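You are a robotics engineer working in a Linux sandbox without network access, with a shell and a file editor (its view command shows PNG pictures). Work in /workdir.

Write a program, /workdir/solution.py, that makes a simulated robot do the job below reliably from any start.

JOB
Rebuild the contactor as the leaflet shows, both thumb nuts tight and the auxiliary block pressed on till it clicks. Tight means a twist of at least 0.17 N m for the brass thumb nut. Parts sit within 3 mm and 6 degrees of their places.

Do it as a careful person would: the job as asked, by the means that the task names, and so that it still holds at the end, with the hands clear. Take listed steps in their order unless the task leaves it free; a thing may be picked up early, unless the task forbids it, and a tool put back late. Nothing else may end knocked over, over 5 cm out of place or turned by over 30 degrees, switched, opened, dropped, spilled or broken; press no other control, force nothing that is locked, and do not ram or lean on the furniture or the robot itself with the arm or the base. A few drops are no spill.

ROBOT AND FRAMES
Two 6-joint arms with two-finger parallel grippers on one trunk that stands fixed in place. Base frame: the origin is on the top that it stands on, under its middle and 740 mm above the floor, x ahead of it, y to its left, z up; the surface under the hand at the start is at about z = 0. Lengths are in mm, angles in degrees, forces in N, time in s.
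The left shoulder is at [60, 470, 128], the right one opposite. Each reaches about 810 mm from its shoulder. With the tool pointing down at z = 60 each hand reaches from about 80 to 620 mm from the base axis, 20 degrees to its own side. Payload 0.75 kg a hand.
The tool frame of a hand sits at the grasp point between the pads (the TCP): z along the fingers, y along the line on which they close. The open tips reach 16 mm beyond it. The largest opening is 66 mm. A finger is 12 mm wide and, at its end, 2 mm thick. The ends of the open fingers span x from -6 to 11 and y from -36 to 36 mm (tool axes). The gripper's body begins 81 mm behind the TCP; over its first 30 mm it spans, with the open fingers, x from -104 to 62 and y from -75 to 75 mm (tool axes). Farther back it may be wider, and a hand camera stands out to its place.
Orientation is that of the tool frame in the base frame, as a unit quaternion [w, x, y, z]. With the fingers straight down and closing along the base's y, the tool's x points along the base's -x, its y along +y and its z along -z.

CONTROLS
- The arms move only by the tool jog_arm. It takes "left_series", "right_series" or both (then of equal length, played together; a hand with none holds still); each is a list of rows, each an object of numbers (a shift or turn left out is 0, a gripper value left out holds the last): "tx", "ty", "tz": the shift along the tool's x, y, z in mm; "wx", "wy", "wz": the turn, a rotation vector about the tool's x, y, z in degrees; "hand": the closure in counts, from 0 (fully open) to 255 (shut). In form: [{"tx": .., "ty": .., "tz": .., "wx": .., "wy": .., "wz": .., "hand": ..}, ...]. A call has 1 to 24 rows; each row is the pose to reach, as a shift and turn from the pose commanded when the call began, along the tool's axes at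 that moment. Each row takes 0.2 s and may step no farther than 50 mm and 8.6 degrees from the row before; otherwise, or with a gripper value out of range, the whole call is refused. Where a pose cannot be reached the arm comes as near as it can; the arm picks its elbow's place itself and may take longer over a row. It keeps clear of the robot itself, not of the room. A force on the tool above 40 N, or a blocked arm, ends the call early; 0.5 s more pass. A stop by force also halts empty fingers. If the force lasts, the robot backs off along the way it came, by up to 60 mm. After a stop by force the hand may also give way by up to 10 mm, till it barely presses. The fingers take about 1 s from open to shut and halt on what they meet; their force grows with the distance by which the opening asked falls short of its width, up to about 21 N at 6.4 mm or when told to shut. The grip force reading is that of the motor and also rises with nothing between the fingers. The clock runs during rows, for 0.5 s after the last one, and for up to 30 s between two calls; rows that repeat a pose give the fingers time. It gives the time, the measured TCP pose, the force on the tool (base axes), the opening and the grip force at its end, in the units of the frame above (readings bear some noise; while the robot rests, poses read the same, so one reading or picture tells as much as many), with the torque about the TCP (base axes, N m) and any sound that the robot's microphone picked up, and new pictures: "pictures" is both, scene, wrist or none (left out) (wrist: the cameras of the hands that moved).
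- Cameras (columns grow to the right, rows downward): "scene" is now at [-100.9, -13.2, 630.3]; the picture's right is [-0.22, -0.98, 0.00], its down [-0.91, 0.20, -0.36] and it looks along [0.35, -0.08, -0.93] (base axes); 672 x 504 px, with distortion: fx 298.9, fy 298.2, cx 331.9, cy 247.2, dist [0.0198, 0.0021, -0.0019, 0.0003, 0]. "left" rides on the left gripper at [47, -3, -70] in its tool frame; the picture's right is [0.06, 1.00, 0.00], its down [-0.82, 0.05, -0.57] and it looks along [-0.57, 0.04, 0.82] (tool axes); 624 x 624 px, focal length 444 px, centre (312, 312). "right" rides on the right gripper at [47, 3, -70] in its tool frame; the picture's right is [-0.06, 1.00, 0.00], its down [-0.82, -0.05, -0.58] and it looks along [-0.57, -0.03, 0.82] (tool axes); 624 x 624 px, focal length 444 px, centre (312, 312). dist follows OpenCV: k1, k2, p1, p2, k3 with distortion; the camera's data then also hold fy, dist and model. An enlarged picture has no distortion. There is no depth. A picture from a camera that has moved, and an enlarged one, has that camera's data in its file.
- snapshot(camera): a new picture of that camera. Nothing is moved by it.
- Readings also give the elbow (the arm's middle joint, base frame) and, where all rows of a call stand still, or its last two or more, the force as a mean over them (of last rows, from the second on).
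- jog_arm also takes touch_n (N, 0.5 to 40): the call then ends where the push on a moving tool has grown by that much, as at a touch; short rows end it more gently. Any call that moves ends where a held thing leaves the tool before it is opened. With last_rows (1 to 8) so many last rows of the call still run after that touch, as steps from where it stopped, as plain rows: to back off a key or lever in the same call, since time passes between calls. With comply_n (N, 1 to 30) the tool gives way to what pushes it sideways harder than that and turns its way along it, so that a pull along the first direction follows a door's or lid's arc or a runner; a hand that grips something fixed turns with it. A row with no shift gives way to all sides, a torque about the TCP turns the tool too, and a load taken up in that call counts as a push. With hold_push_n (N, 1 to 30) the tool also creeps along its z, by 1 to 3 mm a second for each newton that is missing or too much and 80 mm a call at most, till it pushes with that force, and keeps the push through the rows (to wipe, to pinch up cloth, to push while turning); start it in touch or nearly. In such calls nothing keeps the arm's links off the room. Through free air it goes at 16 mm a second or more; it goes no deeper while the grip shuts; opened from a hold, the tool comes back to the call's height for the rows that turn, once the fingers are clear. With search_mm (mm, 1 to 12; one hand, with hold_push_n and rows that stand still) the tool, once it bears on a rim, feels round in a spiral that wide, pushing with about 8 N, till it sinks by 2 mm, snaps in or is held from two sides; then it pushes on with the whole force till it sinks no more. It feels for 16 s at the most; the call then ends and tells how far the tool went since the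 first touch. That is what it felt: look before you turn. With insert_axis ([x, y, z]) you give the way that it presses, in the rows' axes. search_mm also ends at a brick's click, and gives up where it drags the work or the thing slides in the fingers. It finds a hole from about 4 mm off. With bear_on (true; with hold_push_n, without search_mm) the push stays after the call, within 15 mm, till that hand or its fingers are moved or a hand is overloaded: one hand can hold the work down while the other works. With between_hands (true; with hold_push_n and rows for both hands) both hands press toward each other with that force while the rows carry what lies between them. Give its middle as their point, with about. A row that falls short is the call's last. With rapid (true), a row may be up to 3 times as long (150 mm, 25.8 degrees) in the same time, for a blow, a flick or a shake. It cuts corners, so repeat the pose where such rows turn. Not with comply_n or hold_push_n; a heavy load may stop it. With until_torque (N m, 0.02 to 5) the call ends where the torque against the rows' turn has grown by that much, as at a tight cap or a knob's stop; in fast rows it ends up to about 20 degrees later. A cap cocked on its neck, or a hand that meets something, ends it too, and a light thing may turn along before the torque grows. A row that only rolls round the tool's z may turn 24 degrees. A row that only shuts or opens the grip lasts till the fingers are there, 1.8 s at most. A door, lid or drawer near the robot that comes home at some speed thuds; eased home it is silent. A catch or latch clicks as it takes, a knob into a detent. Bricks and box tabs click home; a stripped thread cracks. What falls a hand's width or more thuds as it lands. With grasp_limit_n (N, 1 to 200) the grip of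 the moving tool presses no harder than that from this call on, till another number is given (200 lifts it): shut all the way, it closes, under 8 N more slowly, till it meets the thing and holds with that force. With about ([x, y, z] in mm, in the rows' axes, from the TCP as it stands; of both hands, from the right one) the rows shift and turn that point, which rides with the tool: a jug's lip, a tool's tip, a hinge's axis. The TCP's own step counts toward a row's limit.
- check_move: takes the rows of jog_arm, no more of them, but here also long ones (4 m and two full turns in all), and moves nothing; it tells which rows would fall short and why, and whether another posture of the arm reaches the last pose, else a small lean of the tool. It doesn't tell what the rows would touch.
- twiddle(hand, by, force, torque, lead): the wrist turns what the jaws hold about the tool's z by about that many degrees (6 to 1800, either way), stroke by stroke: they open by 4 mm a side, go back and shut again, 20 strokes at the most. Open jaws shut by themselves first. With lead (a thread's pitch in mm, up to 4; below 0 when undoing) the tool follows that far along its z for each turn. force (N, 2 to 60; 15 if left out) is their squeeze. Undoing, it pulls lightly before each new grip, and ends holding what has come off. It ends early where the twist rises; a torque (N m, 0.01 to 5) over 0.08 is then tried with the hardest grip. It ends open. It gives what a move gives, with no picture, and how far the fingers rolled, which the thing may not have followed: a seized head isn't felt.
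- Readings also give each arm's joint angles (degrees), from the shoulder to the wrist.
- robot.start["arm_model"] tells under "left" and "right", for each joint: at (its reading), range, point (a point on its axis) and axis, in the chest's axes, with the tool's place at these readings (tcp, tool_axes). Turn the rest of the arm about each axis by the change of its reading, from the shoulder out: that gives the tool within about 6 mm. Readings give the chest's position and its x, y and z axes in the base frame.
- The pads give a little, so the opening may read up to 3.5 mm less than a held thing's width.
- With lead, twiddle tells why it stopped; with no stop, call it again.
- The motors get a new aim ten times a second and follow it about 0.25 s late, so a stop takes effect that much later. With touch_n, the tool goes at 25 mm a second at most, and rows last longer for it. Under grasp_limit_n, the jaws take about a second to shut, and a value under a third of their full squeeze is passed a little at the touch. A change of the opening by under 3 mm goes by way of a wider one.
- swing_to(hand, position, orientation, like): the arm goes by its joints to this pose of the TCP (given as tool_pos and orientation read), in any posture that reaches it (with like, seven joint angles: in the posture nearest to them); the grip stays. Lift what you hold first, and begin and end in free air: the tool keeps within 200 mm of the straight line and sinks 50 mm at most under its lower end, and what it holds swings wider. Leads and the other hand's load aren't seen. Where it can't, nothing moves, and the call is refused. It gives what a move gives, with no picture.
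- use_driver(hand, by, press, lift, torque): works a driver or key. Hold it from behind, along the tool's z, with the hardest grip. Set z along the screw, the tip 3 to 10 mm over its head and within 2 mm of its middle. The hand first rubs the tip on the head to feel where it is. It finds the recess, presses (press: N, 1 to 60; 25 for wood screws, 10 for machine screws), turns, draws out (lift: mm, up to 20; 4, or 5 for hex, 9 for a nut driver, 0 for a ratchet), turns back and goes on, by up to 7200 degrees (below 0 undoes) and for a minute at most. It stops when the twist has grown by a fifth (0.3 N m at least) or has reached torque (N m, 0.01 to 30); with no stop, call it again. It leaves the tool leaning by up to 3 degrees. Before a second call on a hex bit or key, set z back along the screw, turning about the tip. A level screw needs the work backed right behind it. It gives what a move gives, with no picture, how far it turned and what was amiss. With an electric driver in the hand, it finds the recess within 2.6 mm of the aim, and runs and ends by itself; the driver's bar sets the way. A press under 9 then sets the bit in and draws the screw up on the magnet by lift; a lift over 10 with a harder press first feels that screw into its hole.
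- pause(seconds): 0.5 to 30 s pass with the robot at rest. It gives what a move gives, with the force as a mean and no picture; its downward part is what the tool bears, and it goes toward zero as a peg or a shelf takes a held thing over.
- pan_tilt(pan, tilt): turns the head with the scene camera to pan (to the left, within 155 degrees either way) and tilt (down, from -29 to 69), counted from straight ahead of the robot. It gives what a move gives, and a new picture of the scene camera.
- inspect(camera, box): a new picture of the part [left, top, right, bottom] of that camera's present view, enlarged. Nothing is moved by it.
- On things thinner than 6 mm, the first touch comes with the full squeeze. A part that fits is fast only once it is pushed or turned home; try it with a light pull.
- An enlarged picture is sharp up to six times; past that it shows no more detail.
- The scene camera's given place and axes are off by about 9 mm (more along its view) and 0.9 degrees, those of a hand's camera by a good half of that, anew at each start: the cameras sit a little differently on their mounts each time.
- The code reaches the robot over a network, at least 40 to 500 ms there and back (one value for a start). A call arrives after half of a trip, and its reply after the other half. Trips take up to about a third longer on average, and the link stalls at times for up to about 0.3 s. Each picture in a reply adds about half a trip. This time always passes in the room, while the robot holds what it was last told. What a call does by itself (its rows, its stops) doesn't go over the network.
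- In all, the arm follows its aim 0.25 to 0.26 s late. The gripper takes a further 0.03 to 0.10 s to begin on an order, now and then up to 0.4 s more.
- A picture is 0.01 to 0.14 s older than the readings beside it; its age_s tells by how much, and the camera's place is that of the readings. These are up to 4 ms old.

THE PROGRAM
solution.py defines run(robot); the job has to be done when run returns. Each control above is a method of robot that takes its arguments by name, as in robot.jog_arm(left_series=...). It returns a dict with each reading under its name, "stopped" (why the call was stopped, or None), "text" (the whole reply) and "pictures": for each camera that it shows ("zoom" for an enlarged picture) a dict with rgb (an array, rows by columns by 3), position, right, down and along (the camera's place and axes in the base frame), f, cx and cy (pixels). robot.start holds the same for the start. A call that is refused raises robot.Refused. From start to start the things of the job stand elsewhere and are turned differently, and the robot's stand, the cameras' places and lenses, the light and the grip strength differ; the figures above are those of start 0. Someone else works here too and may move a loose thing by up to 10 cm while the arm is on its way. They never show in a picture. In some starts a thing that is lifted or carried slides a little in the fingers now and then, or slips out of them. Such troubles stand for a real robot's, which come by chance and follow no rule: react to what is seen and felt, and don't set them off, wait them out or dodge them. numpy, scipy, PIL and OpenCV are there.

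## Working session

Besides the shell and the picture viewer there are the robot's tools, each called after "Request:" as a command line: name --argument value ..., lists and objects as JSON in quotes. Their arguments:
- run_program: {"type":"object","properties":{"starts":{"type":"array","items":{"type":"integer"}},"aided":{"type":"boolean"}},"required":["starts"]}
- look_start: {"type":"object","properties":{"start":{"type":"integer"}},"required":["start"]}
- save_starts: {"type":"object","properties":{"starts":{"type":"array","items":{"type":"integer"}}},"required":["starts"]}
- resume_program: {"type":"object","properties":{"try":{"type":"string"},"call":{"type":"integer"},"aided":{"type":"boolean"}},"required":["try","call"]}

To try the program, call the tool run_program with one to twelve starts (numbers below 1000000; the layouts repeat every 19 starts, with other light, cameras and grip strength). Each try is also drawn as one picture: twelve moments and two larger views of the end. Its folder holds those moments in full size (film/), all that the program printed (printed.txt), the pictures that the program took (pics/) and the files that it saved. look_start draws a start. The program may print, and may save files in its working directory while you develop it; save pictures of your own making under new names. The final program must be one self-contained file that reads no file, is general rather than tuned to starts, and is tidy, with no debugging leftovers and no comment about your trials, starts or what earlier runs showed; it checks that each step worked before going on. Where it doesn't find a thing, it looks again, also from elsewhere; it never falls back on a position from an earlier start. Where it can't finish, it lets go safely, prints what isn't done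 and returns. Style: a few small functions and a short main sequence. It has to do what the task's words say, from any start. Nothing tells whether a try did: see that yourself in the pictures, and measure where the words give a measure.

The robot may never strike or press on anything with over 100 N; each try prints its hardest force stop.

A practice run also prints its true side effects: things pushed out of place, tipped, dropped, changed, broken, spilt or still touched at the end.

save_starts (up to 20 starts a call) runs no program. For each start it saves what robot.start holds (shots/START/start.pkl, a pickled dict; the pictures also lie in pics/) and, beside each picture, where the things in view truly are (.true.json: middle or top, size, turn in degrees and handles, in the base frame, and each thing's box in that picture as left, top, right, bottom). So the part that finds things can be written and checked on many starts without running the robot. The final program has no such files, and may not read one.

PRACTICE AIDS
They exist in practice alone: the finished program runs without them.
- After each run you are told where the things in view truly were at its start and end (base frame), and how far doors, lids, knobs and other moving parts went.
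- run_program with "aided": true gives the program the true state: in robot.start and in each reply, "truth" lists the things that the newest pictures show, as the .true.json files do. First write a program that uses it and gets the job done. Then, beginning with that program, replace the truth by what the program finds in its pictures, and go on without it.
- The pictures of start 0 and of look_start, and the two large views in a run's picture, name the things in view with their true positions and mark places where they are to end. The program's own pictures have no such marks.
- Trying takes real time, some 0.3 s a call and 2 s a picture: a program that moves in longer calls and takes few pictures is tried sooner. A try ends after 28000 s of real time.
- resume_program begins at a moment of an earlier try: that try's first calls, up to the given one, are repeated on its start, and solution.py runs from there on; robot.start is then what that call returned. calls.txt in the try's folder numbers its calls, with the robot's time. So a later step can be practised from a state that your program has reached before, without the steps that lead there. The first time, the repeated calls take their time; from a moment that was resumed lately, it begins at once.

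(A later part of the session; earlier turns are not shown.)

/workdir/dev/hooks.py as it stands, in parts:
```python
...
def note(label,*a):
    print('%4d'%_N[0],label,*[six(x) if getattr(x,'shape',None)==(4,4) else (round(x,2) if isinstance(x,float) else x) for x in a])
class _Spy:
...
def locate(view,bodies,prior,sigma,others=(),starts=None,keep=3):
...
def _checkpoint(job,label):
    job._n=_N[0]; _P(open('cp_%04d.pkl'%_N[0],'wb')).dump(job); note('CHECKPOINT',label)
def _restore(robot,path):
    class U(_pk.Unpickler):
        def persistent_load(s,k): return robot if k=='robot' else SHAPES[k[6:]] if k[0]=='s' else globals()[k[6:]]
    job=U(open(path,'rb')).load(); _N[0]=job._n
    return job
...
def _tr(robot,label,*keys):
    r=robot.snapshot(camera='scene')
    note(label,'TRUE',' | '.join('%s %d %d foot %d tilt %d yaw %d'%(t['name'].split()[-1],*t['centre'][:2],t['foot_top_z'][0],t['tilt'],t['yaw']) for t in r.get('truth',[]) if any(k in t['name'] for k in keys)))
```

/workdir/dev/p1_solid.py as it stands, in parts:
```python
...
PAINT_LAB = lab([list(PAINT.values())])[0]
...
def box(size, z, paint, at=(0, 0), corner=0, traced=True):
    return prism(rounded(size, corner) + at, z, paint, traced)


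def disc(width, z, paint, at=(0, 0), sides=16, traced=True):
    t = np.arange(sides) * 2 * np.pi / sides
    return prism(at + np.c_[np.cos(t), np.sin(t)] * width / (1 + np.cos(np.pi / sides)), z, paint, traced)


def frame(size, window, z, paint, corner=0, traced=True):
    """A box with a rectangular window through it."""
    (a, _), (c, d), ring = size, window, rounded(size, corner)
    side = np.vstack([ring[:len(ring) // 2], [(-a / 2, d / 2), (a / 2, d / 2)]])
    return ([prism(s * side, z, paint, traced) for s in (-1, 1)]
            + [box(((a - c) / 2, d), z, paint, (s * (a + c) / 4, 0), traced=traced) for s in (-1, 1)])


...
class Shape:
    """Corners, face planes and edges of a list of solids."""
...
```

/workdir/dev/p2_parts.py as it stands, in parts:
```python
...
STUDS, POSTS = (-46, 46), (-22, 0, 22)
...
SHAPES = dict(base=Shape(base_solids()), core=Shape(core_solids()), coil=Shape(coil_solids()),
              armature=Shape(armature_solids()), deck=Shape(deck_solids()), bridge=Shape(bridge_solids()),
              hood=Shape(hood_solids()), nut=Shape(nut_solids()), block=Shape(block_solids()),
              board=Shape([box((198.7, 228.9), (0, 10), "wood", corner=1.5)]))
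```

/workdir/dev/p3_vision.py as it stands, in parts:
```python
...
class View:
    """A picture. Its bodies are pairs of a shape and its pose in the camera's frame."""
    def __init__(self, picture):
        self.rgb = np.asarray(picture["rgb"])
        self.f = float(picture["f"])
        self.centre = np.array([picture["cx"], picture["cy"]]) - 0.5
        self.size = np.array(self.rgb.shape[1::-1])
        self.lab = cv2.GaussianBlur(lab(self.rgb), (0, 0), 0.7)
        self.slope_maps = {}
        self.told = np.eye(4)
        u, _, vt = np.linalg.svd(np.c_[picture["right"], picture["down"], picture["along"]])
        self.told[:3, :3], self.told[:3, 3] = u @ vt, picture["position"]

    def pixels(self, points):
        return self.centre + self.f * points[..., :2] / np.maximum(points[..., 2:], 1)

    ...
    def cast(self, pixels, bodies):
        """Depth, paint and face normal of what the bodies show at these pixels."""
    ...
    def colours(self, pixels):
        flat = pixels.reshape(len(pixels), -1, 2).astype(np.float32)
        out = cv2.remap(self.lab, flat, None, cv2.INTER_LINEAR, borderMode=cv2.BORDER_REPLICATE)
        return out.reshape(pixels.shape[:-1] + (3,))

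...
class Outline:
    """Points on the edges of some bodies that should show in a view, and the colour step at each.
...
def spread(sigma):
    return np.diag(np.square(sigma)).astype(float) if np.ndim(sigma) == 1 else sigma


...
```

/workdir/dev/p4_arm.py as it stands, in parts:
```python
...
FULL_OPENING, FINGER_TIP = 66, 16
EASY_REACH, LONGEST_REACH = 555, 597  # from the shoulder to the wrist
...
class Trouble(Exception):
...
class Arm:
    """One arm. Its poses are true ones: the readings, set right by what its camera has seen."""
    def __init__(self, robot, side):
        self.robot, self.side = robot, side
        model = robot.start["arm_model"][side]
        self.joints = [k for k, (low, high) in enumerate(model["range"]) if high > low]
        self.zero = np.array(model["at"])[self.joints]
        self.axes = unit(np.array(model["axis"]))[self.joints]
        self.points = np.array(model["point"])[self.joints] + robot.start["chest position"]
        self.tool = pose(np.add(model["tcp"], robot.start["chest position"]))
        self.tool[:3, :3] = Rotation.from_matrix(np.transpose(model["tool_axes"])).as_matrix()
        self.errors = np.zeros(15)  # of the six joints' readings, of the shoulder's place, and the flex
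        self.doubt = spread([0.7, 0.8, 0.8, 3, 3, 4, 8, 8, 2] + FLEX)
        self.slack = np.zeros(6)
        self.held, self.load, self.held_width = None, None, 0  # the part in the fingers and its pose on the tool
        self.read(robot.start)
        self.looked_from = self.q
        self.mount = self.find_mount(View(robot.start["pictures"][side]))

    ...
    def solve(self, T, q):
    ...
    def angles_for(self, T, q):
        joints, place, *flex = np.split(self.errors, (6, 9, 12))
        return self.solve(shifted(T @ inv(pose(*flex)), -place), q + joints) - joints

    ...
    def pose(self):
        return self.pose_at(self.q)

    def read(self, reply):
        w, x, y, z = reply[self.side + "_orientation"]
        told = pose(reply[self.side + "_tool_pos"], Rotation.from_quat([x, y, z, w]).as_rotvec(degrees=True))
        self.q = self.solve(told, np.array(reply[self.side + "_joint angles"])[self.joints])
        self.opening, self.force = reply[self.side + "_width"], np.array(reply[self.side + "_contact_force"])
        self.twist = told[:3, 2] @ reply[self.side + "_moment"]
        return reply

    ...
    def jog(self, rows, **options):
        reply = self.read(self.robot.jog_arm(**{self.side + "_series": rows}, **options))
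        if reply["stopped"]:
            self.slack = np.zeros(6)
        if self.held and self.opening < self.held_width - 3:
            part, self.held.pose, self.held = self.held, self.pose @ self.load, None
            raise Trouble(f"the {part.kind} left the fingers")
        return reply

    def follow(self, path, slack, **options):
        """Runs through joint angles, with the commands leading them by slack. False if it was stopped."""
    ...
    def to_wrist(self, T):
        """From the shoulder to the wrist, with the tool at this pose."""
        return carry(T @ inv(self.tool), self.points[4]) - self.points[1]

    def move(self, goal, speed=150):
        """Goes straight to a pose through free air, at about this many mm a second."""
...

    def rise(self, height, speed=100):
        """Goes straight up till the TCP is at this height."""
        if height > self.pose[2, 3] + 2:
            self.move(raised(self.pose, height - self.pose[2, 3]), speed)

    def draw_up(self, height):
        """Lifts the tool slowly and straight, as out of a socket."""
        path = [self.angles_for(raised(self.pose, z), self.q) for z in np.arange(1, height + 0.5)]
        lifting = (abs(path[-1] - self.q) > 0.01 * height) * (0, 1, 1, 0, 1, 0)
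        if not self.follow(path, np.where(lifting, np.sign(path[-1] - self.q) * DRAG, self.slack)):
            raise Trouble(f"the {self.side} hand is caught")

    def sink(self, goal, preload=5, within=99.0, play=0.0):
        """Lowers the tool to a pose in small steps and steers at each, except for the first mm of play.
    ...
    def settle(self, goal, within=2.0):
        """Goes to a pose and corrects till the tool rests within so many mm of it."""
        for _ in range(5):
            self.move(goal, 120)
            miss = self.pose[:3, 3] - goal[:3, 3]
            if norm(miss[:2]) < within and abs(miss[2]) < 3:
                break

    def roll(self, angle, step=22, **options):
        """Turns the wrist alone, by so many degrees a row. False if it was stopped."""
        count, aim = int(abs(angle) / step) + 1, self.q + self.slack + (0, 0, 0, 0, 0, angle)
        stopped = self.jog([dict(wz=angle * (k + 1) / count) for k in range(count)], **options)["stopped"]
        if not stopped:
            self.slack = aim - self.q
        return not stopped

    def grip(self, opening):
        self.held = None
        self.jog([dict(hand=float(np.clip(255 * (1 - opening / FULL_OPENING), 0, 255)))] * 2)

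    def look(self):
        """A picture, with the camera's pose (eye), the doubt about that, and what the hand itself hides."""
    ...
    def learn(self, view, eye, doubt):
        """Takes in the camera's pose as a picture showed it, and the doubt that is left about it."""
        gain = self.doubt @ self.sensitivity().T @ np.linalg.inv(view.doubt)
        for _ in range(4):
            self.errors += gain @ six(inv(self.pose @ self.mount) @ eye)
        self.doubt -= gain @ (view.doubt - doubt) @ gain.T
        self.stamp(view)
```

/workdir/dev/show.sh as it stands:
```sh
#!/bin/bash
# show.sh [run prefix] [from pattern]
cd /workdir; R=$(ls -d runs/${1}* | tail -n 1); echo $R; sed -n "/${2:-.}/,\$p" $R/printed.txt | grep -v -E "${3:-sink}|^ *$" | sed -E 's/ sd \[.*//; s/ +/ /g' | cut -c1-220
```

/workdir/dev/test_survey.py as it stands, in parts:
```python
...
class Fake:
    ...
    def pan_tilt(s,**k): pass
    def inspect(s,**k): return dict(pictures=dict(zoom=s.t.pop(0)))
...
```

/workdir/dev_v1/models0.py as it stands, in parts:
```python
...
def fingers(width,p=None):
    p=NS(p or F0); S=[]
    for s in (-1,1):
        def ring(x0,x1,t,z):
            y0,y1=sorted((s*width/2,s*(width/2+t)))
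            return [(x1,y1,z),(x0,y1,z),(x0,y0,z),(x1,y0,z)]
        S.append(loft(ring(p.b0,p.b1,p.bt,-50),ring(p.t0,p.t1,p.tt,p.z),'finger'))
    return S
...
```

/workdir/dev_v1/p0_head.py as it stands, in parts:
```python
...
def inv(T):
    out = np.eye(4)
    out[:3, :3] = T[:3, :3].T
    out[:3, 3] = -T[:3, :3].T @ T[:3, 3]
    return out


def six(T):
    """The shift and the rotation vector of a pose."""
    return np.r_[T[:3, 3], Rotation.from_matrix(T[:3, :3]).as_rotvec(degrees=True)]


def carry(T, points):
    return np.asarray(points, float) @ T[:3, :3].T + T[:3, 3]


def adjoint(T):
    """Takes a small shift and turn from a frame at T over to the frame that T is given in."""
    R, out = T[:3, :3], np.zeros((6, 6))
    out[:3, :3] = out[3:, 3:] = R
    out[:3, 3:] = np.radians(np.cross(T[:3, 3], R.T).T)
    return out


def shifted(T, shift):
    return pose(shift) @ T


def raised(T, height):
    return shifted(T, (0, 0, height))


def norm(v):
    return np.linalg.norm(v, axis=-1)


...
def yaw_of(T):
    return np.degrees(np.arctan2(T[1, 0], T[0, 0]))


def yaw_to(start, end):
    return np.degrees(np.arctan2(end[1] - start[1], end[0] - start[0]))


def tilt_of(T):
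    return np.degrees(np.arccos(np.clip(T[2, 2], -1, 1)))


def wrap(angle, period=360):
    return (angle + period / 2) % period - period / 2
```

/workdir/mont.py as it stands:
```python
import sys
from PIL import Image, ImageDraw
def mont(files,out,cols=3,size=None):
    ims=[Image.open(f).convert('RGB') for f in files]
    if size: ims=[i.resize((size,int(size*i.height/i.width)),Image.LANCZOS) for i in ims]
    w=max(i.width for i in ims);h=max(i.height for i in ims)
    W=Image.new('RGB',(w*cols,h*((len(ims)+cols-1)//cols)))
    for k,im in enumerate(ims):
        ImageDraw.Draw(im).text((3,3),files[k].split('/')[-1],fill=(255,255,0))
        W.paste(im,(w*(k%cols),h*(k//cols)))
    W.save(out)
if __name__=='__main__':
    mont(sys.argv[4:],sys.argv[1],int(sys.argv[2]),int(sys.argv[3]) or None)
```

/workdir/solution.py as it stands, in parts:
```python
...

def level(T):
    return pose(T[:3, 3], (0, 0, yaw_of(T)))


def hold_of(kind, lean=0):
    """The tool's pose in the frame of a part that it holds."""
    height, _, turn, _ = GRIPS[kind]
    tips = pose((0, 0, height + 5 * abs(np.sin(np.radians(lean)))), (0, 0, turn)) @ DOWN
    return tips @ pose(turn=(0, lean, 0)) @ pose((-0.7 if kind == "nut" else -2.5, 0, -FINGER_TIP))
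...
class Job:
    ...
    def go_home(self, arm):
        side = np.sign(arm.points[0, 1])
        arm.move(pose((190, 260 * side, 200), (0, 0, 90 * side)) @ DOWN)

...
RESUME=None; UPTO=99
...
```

```bash
cd /workdir; mkdir -p dev_v2; cp dev/p*.py dev/hooks.py dev/main*.py dev_v2/; cat > dev/p5_scene.py <<'E'


# ---------------------------------------------------------------- searching the table

MAST = Shape([disc(100, (0, 40), "grey", sides=48), box((200, 80), (40, 41), "veil", (-110, 0), traced=False),
              disc(300, (-1, 0), "mat", traced=False)])
TABLE = [(x, y, 5) for x in (-10, 130, 270) for y in range(-350, 351, 140)]


def overview(robot, pan):
    """The table as seen straight down from the head, pieced together from enlarged pictures.
    The foot of the head's mast, at the origin, shows where the camera truly is."""
    robot.pan_tilt(pan=pan, tilt=68)
    tiles = [View(robot.inspect(camera="scene", box=[left, top, left + 184, top + 138])["pictures"]["zoom"])
             for top in (128, 262) for left in (64, 244, 424)]
    eye = pose(tiles[0].told[:3, 3], (0, 0, -90)) @ DOWN
    picture = dict(rgb=np.zeros((680, 1360, 3), np.uint8), f=900, cx=680, cy=660,
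                   position=eye[:3, 3], right=eye[:3, 0], down=eye[:3, 1], along=eye[:3, 2])
    lens = View(picture).lens
    for tile in tiles:
        warp = lens @ eye[:3, :3].T @ tile.told[:3, :3] @ np.linalg.inv(tile.lens)
        cv2.warpPerspective(cv2.GaussianBlur(tile.rgb, (0, 0), 0.5), warp, (1360, 680), picture["rgb"],
                            cv2.INTER_LINEAR, cv2.BORDER_TRANSPARENT)
    view = View(picture)
    starts = [inv(raised(eye, z)) for z in (-24, -12, 0, 12, 24)]
    T, _, quality = locate(view, [(MAST, np.eye(4))], inv(eye), [12, 12, 12, 0.01, 0.01, 0.01], starts=starts)
    view.eye = inv(T) if quality > 0.5 else eye
    return view


def tint_match(view, bodies):
    """1 where the picture has the mean tint of the bodies' paints, and less the more it differs."""
    spots = view.pixels(np.vstack([carry(T, shape.corners) for shape, T in bodies]))
    grid = np.stack(np.meshgrid(*np.linspace(spots.min(0), spots.max(0), 30).T), -1).reshape(-1, 2)
    paint = view.cast(grid, bodies)[1]
    seen, due = (tints[paint > 0, 1:].mean(0) for tints in (view.colours(grid), PAINT_LAB[paint]))
    return min(1, ((20 + 0.3 * norm(due)) / norm(seen - due)) ** 2)


def distinct(hits, count):
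    """The best few of some (score, pose, ...), without those that lie near a better one."""
    kept = []
    for hit in sorted(hits, key=lambda hit: -hit[0]):
        if len(kept) < count and all(norm(hit[1][:2, 3] - other[1][:2, 3]) > 15 for other in kept):
            kept.append(hit)
    return kept


def search(view, bodies, places, turns):
    """Where some bodies show that stand on the level around these places: (score, pose), best first."""
    size, hits, found = norm(bodies[0][0].high - bodies[0][0].low), [], []
    for T in [inv(view.eye) @ pose(place, (0, 0, turn)) for place in places for turn in turns]:
        scale = view.f / T[2, 3]
        outline = Outline(view, bodies, T, step=scale * (2 + size / 18))
        hits += [(score, shifted(T, (*shift / scale, 0))) for score, shift in outline.slide(view, T, 104, 3 + (size > 60))]
    for _, T in distinct(hits, 6):
        starts = [T @ pose(turn=(0, 0, turn)) for turn in (0, -6, 6, -12, 12, 84, 90, 96)[:len(turns)]]
        T, _, quality = locate(view, bodies, T, [6, 6, 6, 0.7, 0.7, 5], starts=starts)
        if quality > 0.3:
            found.append((quality * tint_match(view, [(shape, T @ at) for shape, at in bodies]), level(view.eye @ T)))
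    return distinct(found, 6)
E
python3 - <<'E'
p=open('dev/p0_head.py').read()
p+='''

def level(T):
    return pose(T[:3, 3], (0, 0, yaw_of(T)))


DOWN = pose(turn=(180, 0, 0))
'''
open('dev/p0_head.py','w').write(p)
p=open('dev/p3_vision.py').read()
p=p.replace('''        self.size = np.array(self.rgb.shape[1::-1])
''','''        self.lens = np.vstack([np.c_[self.f * np.eye(2), self.centre], (0, 0, 1)])
        self.size = np.array(self.rgb.shape[1::-1])
''')
open('dev/p3_vision.py','w').write(p)
p=open('dev/p4_arm.py').read()
p=p.replace('''        if reply["stopped"]:
            self.slack = np.zeros(6)
''','''        self.clicks += "click" in reply["text"]
        if reply["stopped"]:
            self.slack = np.zeros(6)
''')
p=p.replace('''        self.slack = np.zeros(6)
        self.held, self.load''','''        self.slack, self.clicks = np.zeros(6), 0
        self.held, self.load''')
p=p.replace("[0.7, 0.8, 0.8, 3, 3, 4, 8, 8, 2]","[1, 0.8, 0.8, 3, 3, 4, 3, 3, 2]")
p=p.replace('''        stopped = self.jog([dict(wz=angle * (k + 1) / count) for k in range(count)], **options)["stopped"]''',
'''        stopped = self.jog([dict(wz=angle * min(k / count, 1)) for k in range(1, count + 2)], **options)["stopped"]''')
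open('dev/p4_arm.py','w').write(p)
E
cat > dev/p6_job.py <<'E'


# ---------------------------------------------------------------- the job

# How a part is held: the fingertips' height over its foot, its width between the pads, the hand's turn and leans.
LEANS = range(-15, 21, 5)
GRIPS = dict(core=(17, 13.9, 90, [0]), coil=(8, 48, 0, [15]), armature=(17.5, 12.9, 0, LEANS), deck=(0, 55.6, 0, LEANS),
             bridge=(0, 33.9, 0, LEANS), hood=(5, 43, 0, LEANS), nut=(7.5, 23, 0, LEANS), block=(10, 41.4, 0, LEANS))
# Where it is put: the part that guides it, its height over that one's foot, and how far it slides on.
SEATS = dict(core=("base", 13, 6.5), coil=("core", 12, 24), armature=("base", 53, 16.5), deck=("base", 69.9, 43.1),
             bridge=("armature", 32.25, 9.05), hood=("base", 80, 33), nut=("base", 107.3, 5.7),
             block=("hood", 21.1, 6.6))
STEPS = ([("core", 0), ("coil", 0), ("armature", 0), ("deck", 0)] + [("bridge", x) for x in POSTS] + [("hood", 0)]
         + [("nut", x) for x in STUDS] + [("block", 0)])
CLEAR = 128  # a height above the studs
NUT_SEAT, NUT_TWIST = 101.7, 0.3
TRIES = [(0, 0), (0, 0), (1.2, 0), (-1.2, 0), (0, 1.2), (0, -1.2)]


class Lost(Trouble):
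    """A thing is not where it was taken to be."""


class Part:
    def __init__(self, kind, T):
        self.kind, self.shape, self.pose = kind, SHAPES[kind], T


def hold_of(kind, lean=0):
    """The tool's pose in the frame of a part that it holds."""
    height, _, turn, _ = GRIPS[kind]
    tips = pose((0, 0, height + 5 * abs(np.sin(np.radians(lean)))), (0, 0, turn)) @ DOWN
    return tips @ pose(turn=(0, lean, 0)) @ pose((-2.5, 0, -FINGER_TIP))


def strain(arm, kind, T):
    """How ill a pose of the tool suits the arm: the elbow far back, the arm stretched, or the wrist rolled far."""
    wrist = arm.to_wrist(T)
    roll = abs(wrap(yaw_of(T) - (180 if GRIPS[kind][2] else yaw_to(T[:3, 3], arm.points[0]))))
    return (max(200 - norm(wrist[:2]), 0) + 2 * max(norm(wrist) - EASY_REACH, 0)
            + roll * (0.15 if kind == "nut" and roll < 130 else 2))


def facing(arm, kind, T, hold, lift=0):
    """Of the poses in which a part looks as in T, the one that suits the arm best with this hold."""
    ways = [T @ pose(turn=(0, 0, turn)) for turn in range(0, 360, 10 if kind == "nut" else 180)]
    return min(ways, key=lambda way: strain(arm, kind, raised(way @ hold, lift)))


def best_hold(arm, part, seat):
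    """The hold whose lean suits the arm best, both at the part and over its seat."""
    def cost(lean):
        hold, places = hold_of(part.kind, lean), (part.pose, raised(seat, CLEAR - seat[2, 3]))
        return abs(lean) + sum(strain(arm, part.kind, facing(arm, part.kind, T, hold) @ hold) for T in places)
    return hold_of(part.kind, min(GRIPS[part.kind][3], key=cost))


def group(parts):
    return [(part.shape, inv(parts[0].pose) @ part.pose) for part in parts]


def find(view, parts, sigma, others=()):
    """Fits parts that belong together. Gives the first one's pose in the camera's frame, its covariance
    and the quality of the fit."""
    prior = inv(view.eye) @ parts[0].pose
    over = adjoint(inv(prior))
    doubt = spread(sigma) + over @ view.doubt @ over.T
    turns = np.sqrt(doubt[5, 5]) * np.array([-1, 0, 1]) if doubt[5, 5] > 4 else [0]
    starts = [prior @ pose(turn=(0, 0, turn)) for turn in turns]
    others = view.hidden + [(part.shape, inv(view.eye) @ part.pose) for part in others if part not in parts]
    return locate(view, group(parts), prior, doubt, others, starts)


class Job:
    def __init__(self, robot):
        self.robot = robot
        self.arms = [Arm(robot, side) for side in ("left", "right")]
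        self.base, self.built, self.loose = None, [], []

    # Seeing

    def survey(self, wanted):
        """Finds the contactor and the wanted loose parts from the head, with the arms out of the way."""
        for arm in self.arms:
            arm.go_home()
        for pan in (0, 20, -20):
            view = overview(self.robot, pan)
            self.find_contactor(view)
            for kind in set(wanted):
                hits = search(view, [(SHAPES[kind], np.eye(4))], TABLE, [0] if kind == "nut" else range(0, 180, 12))
                note("search", kind, [(round(score, 2), six(T)[[0, 1, 2, 5]]) for score, T in hits[:4]])
                self.loose = [part for part in self.loose if part.kind != kind]
                self.loose += [Part(kind, T) for score, T in hits[:wanted.count(kind)] if score > 0.48]
            missing = {kind for kind in wanted if sum(part.kind == kind for part in self.loose) < wanted.count(kind)}
            if self.base and not missing:
                return
        raise Trouble(f"the {', '.join(missing) or 'base'} could not be found")

    def find_contactor(self, view):
        bodies = group(self.built) if self.base else [(SHAPES["base"], np.eye(4))]
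        for score, T in search(view, bodies, TABLE, range(0, 180, 12))[:1]:
            T = raised(T, -T[2, 3])
            note("search base", score, T)
            if score > 0.48 and not self.base:
                self.base = Part("base", T)
                self.built.append(self.base)
            elif score > 0.48 and norm(T[:3, 3] - self.base.pose[:3, 3]) > 5:
                change = inv(self.base.pose) @ T
                self.move_contactor(pose(change[:3, 3], (0, 0, wrap(yaw_of(change), 180))))

    def move_contactor(self, change):
        change = self.base.pose @ change @ inv(self.base.pose)
        for part in self.built:
            part.pose = change @ part.pose

    def see_contactor(self, arm, view, others=()):
        """Sets the arm's pose right by where its camera sees the contactor. What the arm's errors
        can't account for is put down to the base having slid."""
        T, cov, quality = find(view, self.built, [3, 3, 0.01, 0.01, 0.01, 1.8], others)
        if quality < 0.4:
            raise Lost("the contactor is not where it was")
        prior = inv(view.eye) @ self.base.pose
        miss, over = six(inv(prior) @ T), adjoint(inv(prior))
        doubt, slid = over @ view.doubt @ over.T + cov, spread([0.3, 0.3, 0, 0, 0, 0.15])
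        note("chi", miss @ np.linalg.solve(doubt + slid, miss))
        if miss @ np.linalg.solve(doubt + slid, miss) > 25:
            slid *= 400
        slide = slid @ np.linalg.solve(doubt + slid, miss)
        self.move_contactor(pose(slide[:3], slide[3:]))
        arm.learn(view, self.base.pose @ inv(T), adjoint(T) @ cov @ adjoint(T).T)

    def see_held(self, arm, view):
        """Measures how the part lies in the fingers."""
        part, over = arm.held, adjoint(inv(arm.load) @ pose((0, 0, FINGER_TIP - 5)))
        doubt = over @ spread([1.5, 1, 2.5, 1.5, 3, 1.5]) @ over.T
        fits = [locate(view, [(part.shape, np.eye(4))], inv(arm.mount) @ arm.load, doubt * scale, view.hidden)
                for scale in (1, 8)]
        T, _, quality = fits[int(fits[1][2] > fits[0][2] + 0.05)]
        if quality < 0.35:
            raise Trouble(f"the {part.kind} does not show in the fingers")
        arm.load = arm.mount @ T
        part.pose = arm.pose @ arm.load

    def see_part(self, view, part, sigma):
        T, _, quality = find(view, [part], sigma, self.built + self.loose)
        if quality < 0.4:
            raise Lost(f"the {part.kind} is not where it was")
        part.pose = view.eye @ T

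    def get_bearings(self, arm):
        """Looks at the contactor from a few sides, which shows how far the arm's readings are off."""
        T = pose(self.base.pose[:3, 3], (0, 0, yaw_to(self.base.pose[:3, 3], arm.points[0])))
        for shift, turn in (((55, 0, 185), 0), ((30, 40, 165), 25), ((30, -40, 150), -25)):
            arm.move(T @ pose(shift, (0, 0, turn)) @ DOWN)
            self.see_contactor(arm, arm.look())
        arm.go_home()
        note("errors", arm.errors)

    # Picking and placing

    def nearest_arm(self, T):
        return min(self.arms, key=lambda arm: norm(arm.points[0, :2] - T[:2, 3]))

    def seat_of(self, kind, along):
        """The pose in which a part is put down, in the base's frame."""
        guide, height, _ = SEATS[kind]
        guide = inv(self.base.pose) @ next(part.pose for part in self.built if part.kind == guide)
        return level(guide) @ pose((along * np.sign(guide[0, 0]), 0, height))

    def pick(self, arm, part, seat):
        hold, (tips, width, *_) = best_hold(arm, part, self.base.pose @ seat), GRIPS[part.kind]
        note("lean", hold @ inv(hold_of(part.kind)))
        part.pose = facing(arm, part.kind, part.pose, hold)
        arm.move(raised(part.pose @ hold, 55))
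        self.see_part(arm.look(), part, [5, 5, 5, 0.2, 0.2, 2.5])
        arm.settle(raised(part.pose @ hold, part.shape.high[2] - tips + 12))
        self.see_part(arm.look(), part, [0.5, 0.5, 0.5, 0.2, 0.2, 1])
        arm.grip(width + 12)
        arm.sink(part.pose @ hold, 2)
        arm.load = inv(arm.pose) @ part.pose
        note("grip", arm.load @ hold)
        if (arm.load @ hold)[2, 3] > 3:
            raise Trouble(f"the fingers did not get down beside the {part.kind}")
        arm.grip(0)
        if abs(arm.opening - width) > 2.5:
            raise Trouble(f"the {part.kind} is not between the fingers")
        arm.held, arm.held_width, arm.load[1, 3] = part, arm.opening, 0
        arm.draw_up(12)
        arm.move(raised(arm.pose, 38), 60)
        self.see_held(arm, arm.look())
        note("held", arm.opening, arm.load @ hold)

    def check_aim(self, arm, contactor=True):
        view = arm.look()
        self.see_held(arm, view)
        if contactor:
            self.see_contactor(arm, view, [arm.held])
        arm.held.pose = arm.pose @ arm.load

    def place(self, arm, part, seat):
        """Brings the held part over the contactor and lowers it onto its seat, in the base's frame."""
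        slide, top = SEATS[part.kind][2], CLEAR - seat[2, 3]
        blind = part.kind in ("deck", "hood")  # they hide the contactor from the camera when right over it
        seat = inv(self.base.pose) @ facing(arm, part.kind, self.base.pose @ seat, inv(arm.load), top)

        def at(height, aside=(0, 0)):
            return self.base.pose @ seat @ pose((*aside, height)) @ inv(arm.load)

        def height():
            note("seen", inv(self.base.pose @ seat) @ arm.pose @ arm.load)
            return (inv(self.base.pose @ seat) @ arm.pose @ arm.load)[2, 3]

        arm.move(shifted(at(top + 5), (0, 150 * arm.sign, 0)))
        for aside in TRIES:
            lookouts = [at(top, (0, y)) for y in ((-55, 55) if blind else (0,))]
            arm.settle(min(lookouts, key=lambda T: norm(arm.to_wrist(T))))
            self.check_aim(arm)
            if blind:
                arm.settle(at(top))
            elif top > slide + 20:
                arm.sink(at(slide + 12))
                self.check_aim(arm)
            arm.sink(at(slide + 4, aside), within=0.6)
            if arm.sink(at(slide - 3.5, aside), play=0.3):
                arm.sink(at(-3, aside), play=1)
            self.check_aim(arm, not blind)
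            if height() < slide - 3:
                return
            arm.draw_up(12)
            arm.rise(at(top)[2, 3], 60)
        raise Trouble(f"the {part.kind} would not go in")

    def let_go(self, arm):
        arm.grip(arm.opening + 10)
        arm.move(raised(arm.pose, 25), 40)
        arm.rise(CLEAR + 25, 80)
        arm.grip(FULL_OPENING)

    def check_seated(self, arm, part, seat):
        view = arm.look()
        self.see_contactor(arm, view, [part])
        self.see_part(view, part, [1, 1, 2, 1, 1, 1])
        miss = inv(self.base.pose @ seat) @ part.pose
        note("seated", miss)
        if norm(miss[:2, 3]) > 2.5 or miss[2, 3] > 2 or tilt_of(miss) > 4:
            raise Trouble(f"the {part.kind} is not on its seat")
        self.loose.remove(part)
        self.built.append(part)

    def press_home(self, arm):
        """Pushes the held block down, a little harder each time, till it clicks."""
        clicks = arm.clicks
        for _ in range(20):
            arm.follow([arm.angles_for(raised(arm.pose, -1.5), arm.q)], arm.slack)
            note("press", arm.pose[:3, 3], arm.force, arm.clicks)
            if arm.clicks > clicks or arm.force[2] > 32:
                break
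        _tr(self.robot, "pressed", "aux", "base", "hood")
        arm.follow([arm.q], np.zeros(6))

    def fit(self, kind, along):
        part = next(part for part in self.loose if part.kind == kind)
        arm, seat = self.nearest_arm(part.pose), self.seat_of(kind, along)
        self.pick(arm, part, seat)
        self.place(arm, part, seat)
        if kind == "block":
            self.press_home(arm)
        self.let_go(arm)
        self.check_seated(arm, part, seat)
        arm.go_home()
        return part

    # Tightening

    def over_nut(self, arm, nut, tips):
        """The tool's pose at the start of a stroke, with the fingertips so far over the nut's foot."""
        toward = yaw_to(nut.pose[:3, 3], arm.points[0])
        return pose(nut.pose[:3, 3], (0, 0, toward + 70)) @ pose((-0.3, 0, tips + FINGER_TIP)) @ DOWN

    def see_nut(self, arm, nut):
        view = arm.look()
        self.built.remove(nut)
        before = inv(self.base.pose) @ nut.pose
        self.see_contactor(arm, view, [nut])
        nut.pose = self.base.pose @ before
        self.see_part(view, nut, [0.5, 0.5, 1, 0.1, 0.1, 0.01])
        nut.pose = level(nut.pose)
        self.built.append(nut)
        note("nut", inv(self.base.pose) @ nut.pose, inv(self.over_nut(arm, nut, 5)) @ arm.pose, arm.slack)

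    def tighten(self, nut):
        arm = self.nearest_arm(nut.pose)
        arm.grip(36)
        arm.move(shifted(self.over_nut(arm, nut, 40), (0, 120 * arm.sign, 0)))
        arm.settle(self.over_nut(arm, nut, 30))
        for _ in range(30):
            self.see_nut(arm, nut)
            miss = (inv(arm.pose) @ self.over_nut(arm, nut, 5))[:3, 3]
            if abs(miss[0]) > 1.3 or abs(miss[1]) > 2 or miss[2] > 2.5:
                arm.sink(self.over_nut(arm, nut, 5), 3, within=0.8)
                continue
            arm.grip(0)
            start = arm.q[5]
            free = arm.roll(135, 6, until_torque=0.1)
            note("rolled", arm.q[5] - start, arm.twist, arm.opening, arm.force)
            if not free and nut.pose[2, 3] < NUT_SEAT + 1.5:
                _tr(self.robot, "stop", "nut", "base")
                for _ in range(16):
                    arm.roll(2)
                    note("test", arm.q[5] - start, arm.slack[5], arm.twist, arm.opening, arm.force)
                    _tr(self.robot, "test", "nut", "base")
                    if arm.twist < -0.4:
                        break
                break
            arm.grip(36)
            arm.roll(start - arm.q[5])
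        self.let_go(arm)
        _tr(self.robot, "done", "nut", "base")
        arm.go_home()
E
python3 - <<'E'
p=open('/workdir/dev/p4_arm.py').read()
p=p.replace('''        self.robot, self.side = robot, side
''','''        self.robot, self.side, self.sign = robot, side, 1 if side == "left" else -1
''')
p=p.replace('''    def rise(self''','''    def go_home(self):
        """Parks the hand on its own side, where it hides nothing from the head."""
        self.move(pose((190, 260 * self.sign, 200), (0, 0, 90 * self.sign)) @ DOWN)

    def rise(self''')
open('/workdir/dev/p4_arm.py','w').write(p)
E
cat > dev/main_dev.py <<'E'
def run(robot):
    robot=_Spy(robot)
    try:
        if RESUME: job=_restore(robot,RESUME)
        else:
            job=Job(robot)
            for arm in job.arms:
                T=arm.pose; T[0,3]=220; T[2,3]=max(T[2,3],240); arm.move(T)
            job.survey([k for k,_ in STEPS])
            for arm in job.arms: job.get_bearings(arm)
            _checkpoint(job,'bearings')
        for kind,along in STEPS[len(job.built)-1:UPTO]:
            note('=====',kind,'%.0f'%_time.process_time())
            try: part=job.fit(kind,along)
            except Lost as e:
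                note('TROUBLE',str(e)); job.survey([kind]); part=job.fit(kind,along)
            if kind=='nut': job.tighten(part)
            _checkpoint(job,kind)
    except Trouble as e:
        note('TROUBLE',str(e))
    finally:
        _pk.dump(_LOG,open('log.pkl','wb'))
        print(' '*2500)
E
./build.sh dev/main_dev.py
```

```text
(no output)
```

Request:
run_program --starts '[3,4]' --aided true

```text
start 3: the program ran to its end; ended at 168 s after 97 calls; force stops 0; side effects: ct core is still touched; picture: runs/024_start3/film.png
truly, at the start (base frame, mm): contactor base middle [158.0, 60.0, 57.0], turned -75.0 degrees; iron core middle [40.0, 226.0, 28.0], turned -84.0 degrees; yellow coil middle [112.0, 219.0, 21.0], turned -98.0 degrees; red armature middle [188.0, 231.0, 31.0], turned -94.0 degrees; brown contact deck middle [70.0, -180.0, 16.0], turned -90.0 degrees; grey arc hood middle [160.0, -185.0, 25.0], turned -97.0 degrees; copper contact bridge middle [41.0, 322.0, 15.0], turned -85.0 degrees; copper contact bridge middle [113.0, 322.0, 15.0], turned -102.0 degrees; copper contact bridge middle [185.0, 321.0, 15.0], turned -81.0 degrees; brass thumb nut middle [63.0, -282.0, 18.0], turned -93.0 degrees; brass thumb nut middle [125.0, -285.0, 18.0], turned -93.0 degrees; white auxiliary block middle [205.0, -281.0, 27.0], turned -85.0 degrees; magnet board middle [113.0, 274.0, 5.0], turned -90.0 degrees; housing board middle [136.0, -216.0, 9.0], turned -93.0 degrees; contactor leaflet middle [461.0, 98.0, 133.0], turned -95.0 degrees
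truly, at the end (base frame, mm): contactor base middle [158.0, 60.0, 57.0], turned -75.0 degrees; iron core middle [159.0, 60.0, 31.0], turned -75.0 degrees; yellow coil middle [112.0, 219.0, 21.0], turned -98.0 degrees; red armature middle [188.0, 231.0, 31.0], turned -94.0 degrees; brown contact deck middle [70.0, -180.0, 16.0], turned -90.0 degrees; grey arc hood middle [160.0, -185.0, 25.0], turned -97.0 degrees; copper contact bridge middle [41.0, 322.0, 15.0], turned -85.0 degrees; copper contact bridge middle [113.0, 322.0, 15.0], turned -102.0 degrees; copper contact bridge middle [185.0, 321.0, 15.0], turned -81.0 degrees; brass thumb nut middle [63.0, -282.0, 18.0], turned -93.0 degrees; brass thumb nut middle [125.0, -285.0, 18.0], turned -93.0 degrees; white auxiliary block middle [205.0, -281.0, 27.0], turned -85.0 degrees; housing board middle [136.0, -216.0, 9.0], turned -93.0 degrees; magnet board middle [113.0, 274.0, 5.0], turned -90.0 degrees; contactor leaflet middle [461.0, 98.0, 133.0], turned -95.0 degrees

start 4: the program ran to its end; ended at 542 s after 351 calls; force stops 0; side effects: none; picture: runs/024_start4/film.png
truly, at the start (base frame, mm): contactor base middle [126.0, -4.0, 57.0], turned 90.0 degrees; iron core middle [199.0, -203.0, 28.0], turned 91.0 degrees; yellow coil middle [128.0, -190.0, 21.0], turned 77.0 degrees; red armature middle [51.0, -196.0, 31.0], turned 81.0 degrees; brown contact deck middle [187.0, 195.0, 16.0], turned 84.0 degrees; grey arc hood middle [98.0, 210.0, 25.0], turned 77.0 degrees; copper contact bridge middle [191.0, -299.0, 15.0], turned 90.0 degrees; copper contact bridge middle [119.0, -293.0, 15.0], turned 73.0 degrees; copper contact bridge middle [47.0, -286.0, 15.0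], turned 94.0 degrees; brass thumb nut middle [205.0, 295.0, 18.0], turned 81.0 degrees; brass thumb nut middle [144.0, 305.0, 18.0], turned 81.0 degrees; white auxiliary block middle [64.0, 311.0, 27.0], turned 89.0 degrees; magnet board middle [123.0, -245.0, 5.0], turned 85.0 degrees; housing board middle [125.0, 238.0, 9.0], turned 81.0 degrees
truly, at the end (base frame, mm): contactor base middle [126.0, -3.0, 57.0], turned 90.0 degrees; yellow coil middle [127.0, -3.0, 36.0], turned 89.0 degrees; red armature middle [125.0, -3.0, 74.0], turned 90.0 degrees; brown contact deck middle [125.0, -4.0, 76.0], turned 90.0 degrees; grey arc hood middle [98.0, 210.0, 25.0], turned 77.0 degrees; copper contact bridge middle [152.0, -239.0, 15.0], turned 88.0 degrees; copper contact bridge middle [123.0, -292.0, 15.0], turned 73.0 degrees; copper contact bridge middle [51.0, -286.0, 15.0], turned 94.0 degrees; brass thumb nut middle [205.0, 295.0, 18.0], turned 81.0 degrees; brass thumb nut middle [144.0, 305.0, 18.0], turned 81.0 degrees; white auxiliary block middle [63.0, 311.0, 27.0], turned 89.0 degrees; magnet board middle [126.0, -244.0, 5.0], turned 85.0 degrees; housing board middle [124.0, 238.0, 9.0], turned 81.0 degrees; contactor leaflet middle [-176.0, 51.0, 133.0], turned 91.0 degrees
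```

```bash
cd /workdir; dev/show.sh 024_start3 . "sink|fit |chi|search|lean|CHECK| nut \[|rolled" | tail -n 150
```

```text
runs/024_start3
 18 errors [ 0.19 -0. -0.26 2.91 -1.9 2.2 -0.84 -0.08 0.12 0.44 0.05 0.25 0.02 0.12 0.02]
 25 errors [-0.13 -0.04 0.29 1.81 -0.88 -4.89 -1.78 -3.02 -0.61 -0. 0.56 0.56 0.21 0.32 0.02]
 25 ===== core 65
 47 grip [ 0.72 0.78 -0.02 -0.41 0.16 0.35]
 51 held 13.7 [ 0.76 -0.02 -0.51 -0.16 0.17 0.18]
 97 TROUBLE the core does not show in the fingers
```

```bash
cd /workdir; dev/show.sh 024_start3 . "sink" | tail -n 42; dev/show.sh 024_start4 "== bridge" "sink" | tail -n 42; dev/show.sh 024_start4 . "sink|fit |search|lean|CHECK" | head -n 60; ls runs/024_start3/fits/*.jpg | tail -n 4 | xargs python3 mont.py /tmp/m.png 4 480
```

```text
 11 search coil [(0.75, array([115.62, 217.57, -0.05, 81.12])), (0.42, array([ 170.46, -160.99, -12.56, 172.49])), (0.35, array([ 20.96, 192.71, 2.56, 88.94]))]
 11 fit deck 0.81 [3.09 0.72 9.48 1.05 1.22 5.59]
 11 fit deck 0.81 [-17.14 1.48 9.5 1.08 1.19 5.62]
 11 fit deck 0.2 [ 3.89 -15.33 6.71 -0.04 0.34 5.37]
 11 fit deck 0.19 [5.55 2.81 2.3 0.06 0.4 5.31]
 11 fit deck 0.81 [ 2.32 -19.07 9.55 1.1 1.21 5.6 ]
 11 fit deck 0.19 [-18.51 4.76 -2.25 0.23 0.3 -6.64]
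 11 search deck [(0.81, array([ 66.54, -181.03, 14.5 , 89.63]))]
 13 fit base 0.88 [ 12.78 -20.47 -2.81 -3.06 -1.96 -2.52]
 13 chi 1.9
 15 fit base 0.86 [ 0.72 -0.65 0.27 -0.09 -0.13 0.12]
 15 chi 0.61
 17 fit base 0.86 [-0.84 1.07 0.58 0.14 0.13 0.01]
 17 chi 0.69
 18 errors [ 0.19 -0. -0.26 2.91 -1.9 2.2 -0.84 -0.08 0.12 0.44 0.05 0.25 0.02 0.12 0.02]
 20 fit base 0.84 [ -8.64 -14.41 1.31 -1.03 1.3 -4.87]
 20 chi 2.81
 22 fit base 0.82 [ 0.99 0.6 -0.43 0.16 0.4 -0.03]
 22 chi 4.98
 24 fit base 0.78 [ 0.5 -0.75 1.44 -0.48 -0.48 0.08]
 24 chi 4.72
 25 errors [-0.13 -0.04 0.29 1.81 -0.88 -4.89 -1.78 -3.02 -0.61 -0. 0.56 0.56 0.21 0.32 0.02]
 25 CHECKPOINT bearings
 25 ===== core 65
 25 lean [0. 0. 0. 0. 0. 0.]
 28 fit core 0.73 [ 1.25 -2.3 6.89 -0.52 -0.56 -0.15]
 30 fit core 0.71 [-0.25 0.24 0.06 0.04 -0.04 0.05]
 47 grip [ 0.72 0.78 -0.02 -0.41 0.16 0.35]
 51 fit core 0.63 [0.08 0.05 0.48 0.01 0.25 0.17]
 51 fit core 0.63 [0.08 0.05 0.48 0.01 0.25 0.18]
 51 held 13.7 [ 0.76 -0.02 -0.51 -0.16 0.17 0.18]
 54 fit core 0.68 [-0.01 0.03 -0.02 0.05 0.05 0.08]
 54 fit core 0.68 [-0.01 0.03 -0.01 0.06 0.06 0.08]
 54 fit base 0.8 [ 1.3 -1.21 -0.06 -0.31 -0.45 0.06]
 54 chi 2.38
 78 fit core 0.62 [ 0.01 0.01 0.09 -0.35 -0.03 0.12]
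 78 fit core 0.62 [ 0.01 0.01 0.09 -0.35 -0.02 0.12]
 78 fit base 0.81 [ 0.24 -0.42 -0.12 -0.02 -0.04 0.05]
 78 chi 0.29
 97 fit core 0.3 [ 0.38 -0.04 0.15 -0.3 -0.87 0.4 ]
 97 fit core 0.3 [ 0.41 -0.04 0.16 -0.3 -0.94 0.41]
 97 TROUBLE the core does not show in the fingers
runs/024_start4
 328 ===== bridge 77
 328 lean [0. 0. 0. 0. 0. 0.]
 330 fit bridge 0.85 [-0.93 -7.61 3.23 -0. -0.04 0.1 ]
 336 fit bridge 0.83 [-0.1 -0.16 0.27 -0.07 0.18 0.08]
 346 grip [-0.71 0.52 0.55 -0.13 -0.21 -0.13]
 350 fit bridge 0.77 [-0.62 -0.16 -1.02 -0.31 1.32 -0.16]
 350 fit bridge 0.77 [-0.56 -0.33 -0.9 -1.58 1.11 0.35]
 350 held 33.0 [-0.97 0.04 1.52 -0.44 -1.53 0.03]
 351 STOPPED jog_arm stopped in row 8 (right hand): the held thing left the tool; the commanded pose is now the measured one
 351 TROUBLE the bridge left the fingers
runs/024_start4
 13 chi 2.75
 15 chi 1.91
 17 chi 3.23
 18 errors [-1.1 -0.27 0.27 1.45 2.52 -0.76 0.76 1.97 -0.02 0.32 0.13 -0.13 -0.41 0.06 -0. ]
 20 chi 4.95
 22 chi 0.55
 24 chi 2.65
 25 errors [-1.33 0.28 0.31 3.9 1.35 -1.08 2.29 -0.68 -0.2 0.32 -0.47 0.73 -0.23 0.1 0.05]
 25 ===== core 63
 48 grip [-0.79 -0.45 0.21 -0.15 -0.2 0.04]
 52 held 13.6 [-0.87 0.01 0.24 -0.02 -0.12 0.16]
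 56 chi 3.38
 81 chi 5.58
 98 chi 2.22
 98 seen [ 0.43 -0.33 0.18 -0.2 -0.28 0.18]
 103 chi 5.64
 103 seated [ 0.32 -0.39 0.4 -0.3 0.13 -0.22]
 105 ===== coil 66
 127 grip [-0.24 0.92 -0.55 -0.16 0.05 -0.47]
 131 held 47.6 [ 0.3 -0.08 -2.06 -0.63 -0.7 -0.47]
 135 chi 3.38
 146 chi 0.21
 185 chi 7.13
 185 seen [-0.46 0.37 -0.32 -0.07 -0.33 -0.29]
 190 chi 3.58
 190 seated [ 0.66 -0.14 -1.14 -0.52 0.91 -179.92]
 191 ===== armature 70
 215 grip [ 0.22 -0.77 0.22 0.11 0.07 -0.17]
 219 held 12.6 [ 0.25 0.08 0.17 0.32 -0.09 -0.17]
 222 chi 0.53
 237 chi 2.04
 261 chi 3.06
 261 seen [-0.29 -0.38 0.24 -0.04 0.17 0.06]
 266 chi 4.47
 266 seated [ 0.05 0.49 0.65 -0.19 -0.11 179.82]
 267 ===== deck 73
 284 grip [-0.46 0.67 -0.07 0.05 -0.06 -0.41]
 288 held 55.4 [-0.51 0.33 -0.05 0.44 -0.31 -0.24]
 291 chi 2.62
 322 seen [-0.64 0.79 0.41 0.31 -0.23 0.06]
 327 chi 0.91
 327 seated [-0.42 0.66 0.36 0. -0.29 0.12]
 328 ===== bridge 77
 346 grip [-0.71 0.52 0.55 -0.13 -0.21 -0.13]
 350 held 33.0 [-0.97 0.04 1.52 -0.44 -1.53 0.03]
 351 STOPPED jog_arm stopped in row 8 (right hand): the held thing left the tool; the commanded pose is now the measured one
 351 TROUBLE the bridge left the fingers
```

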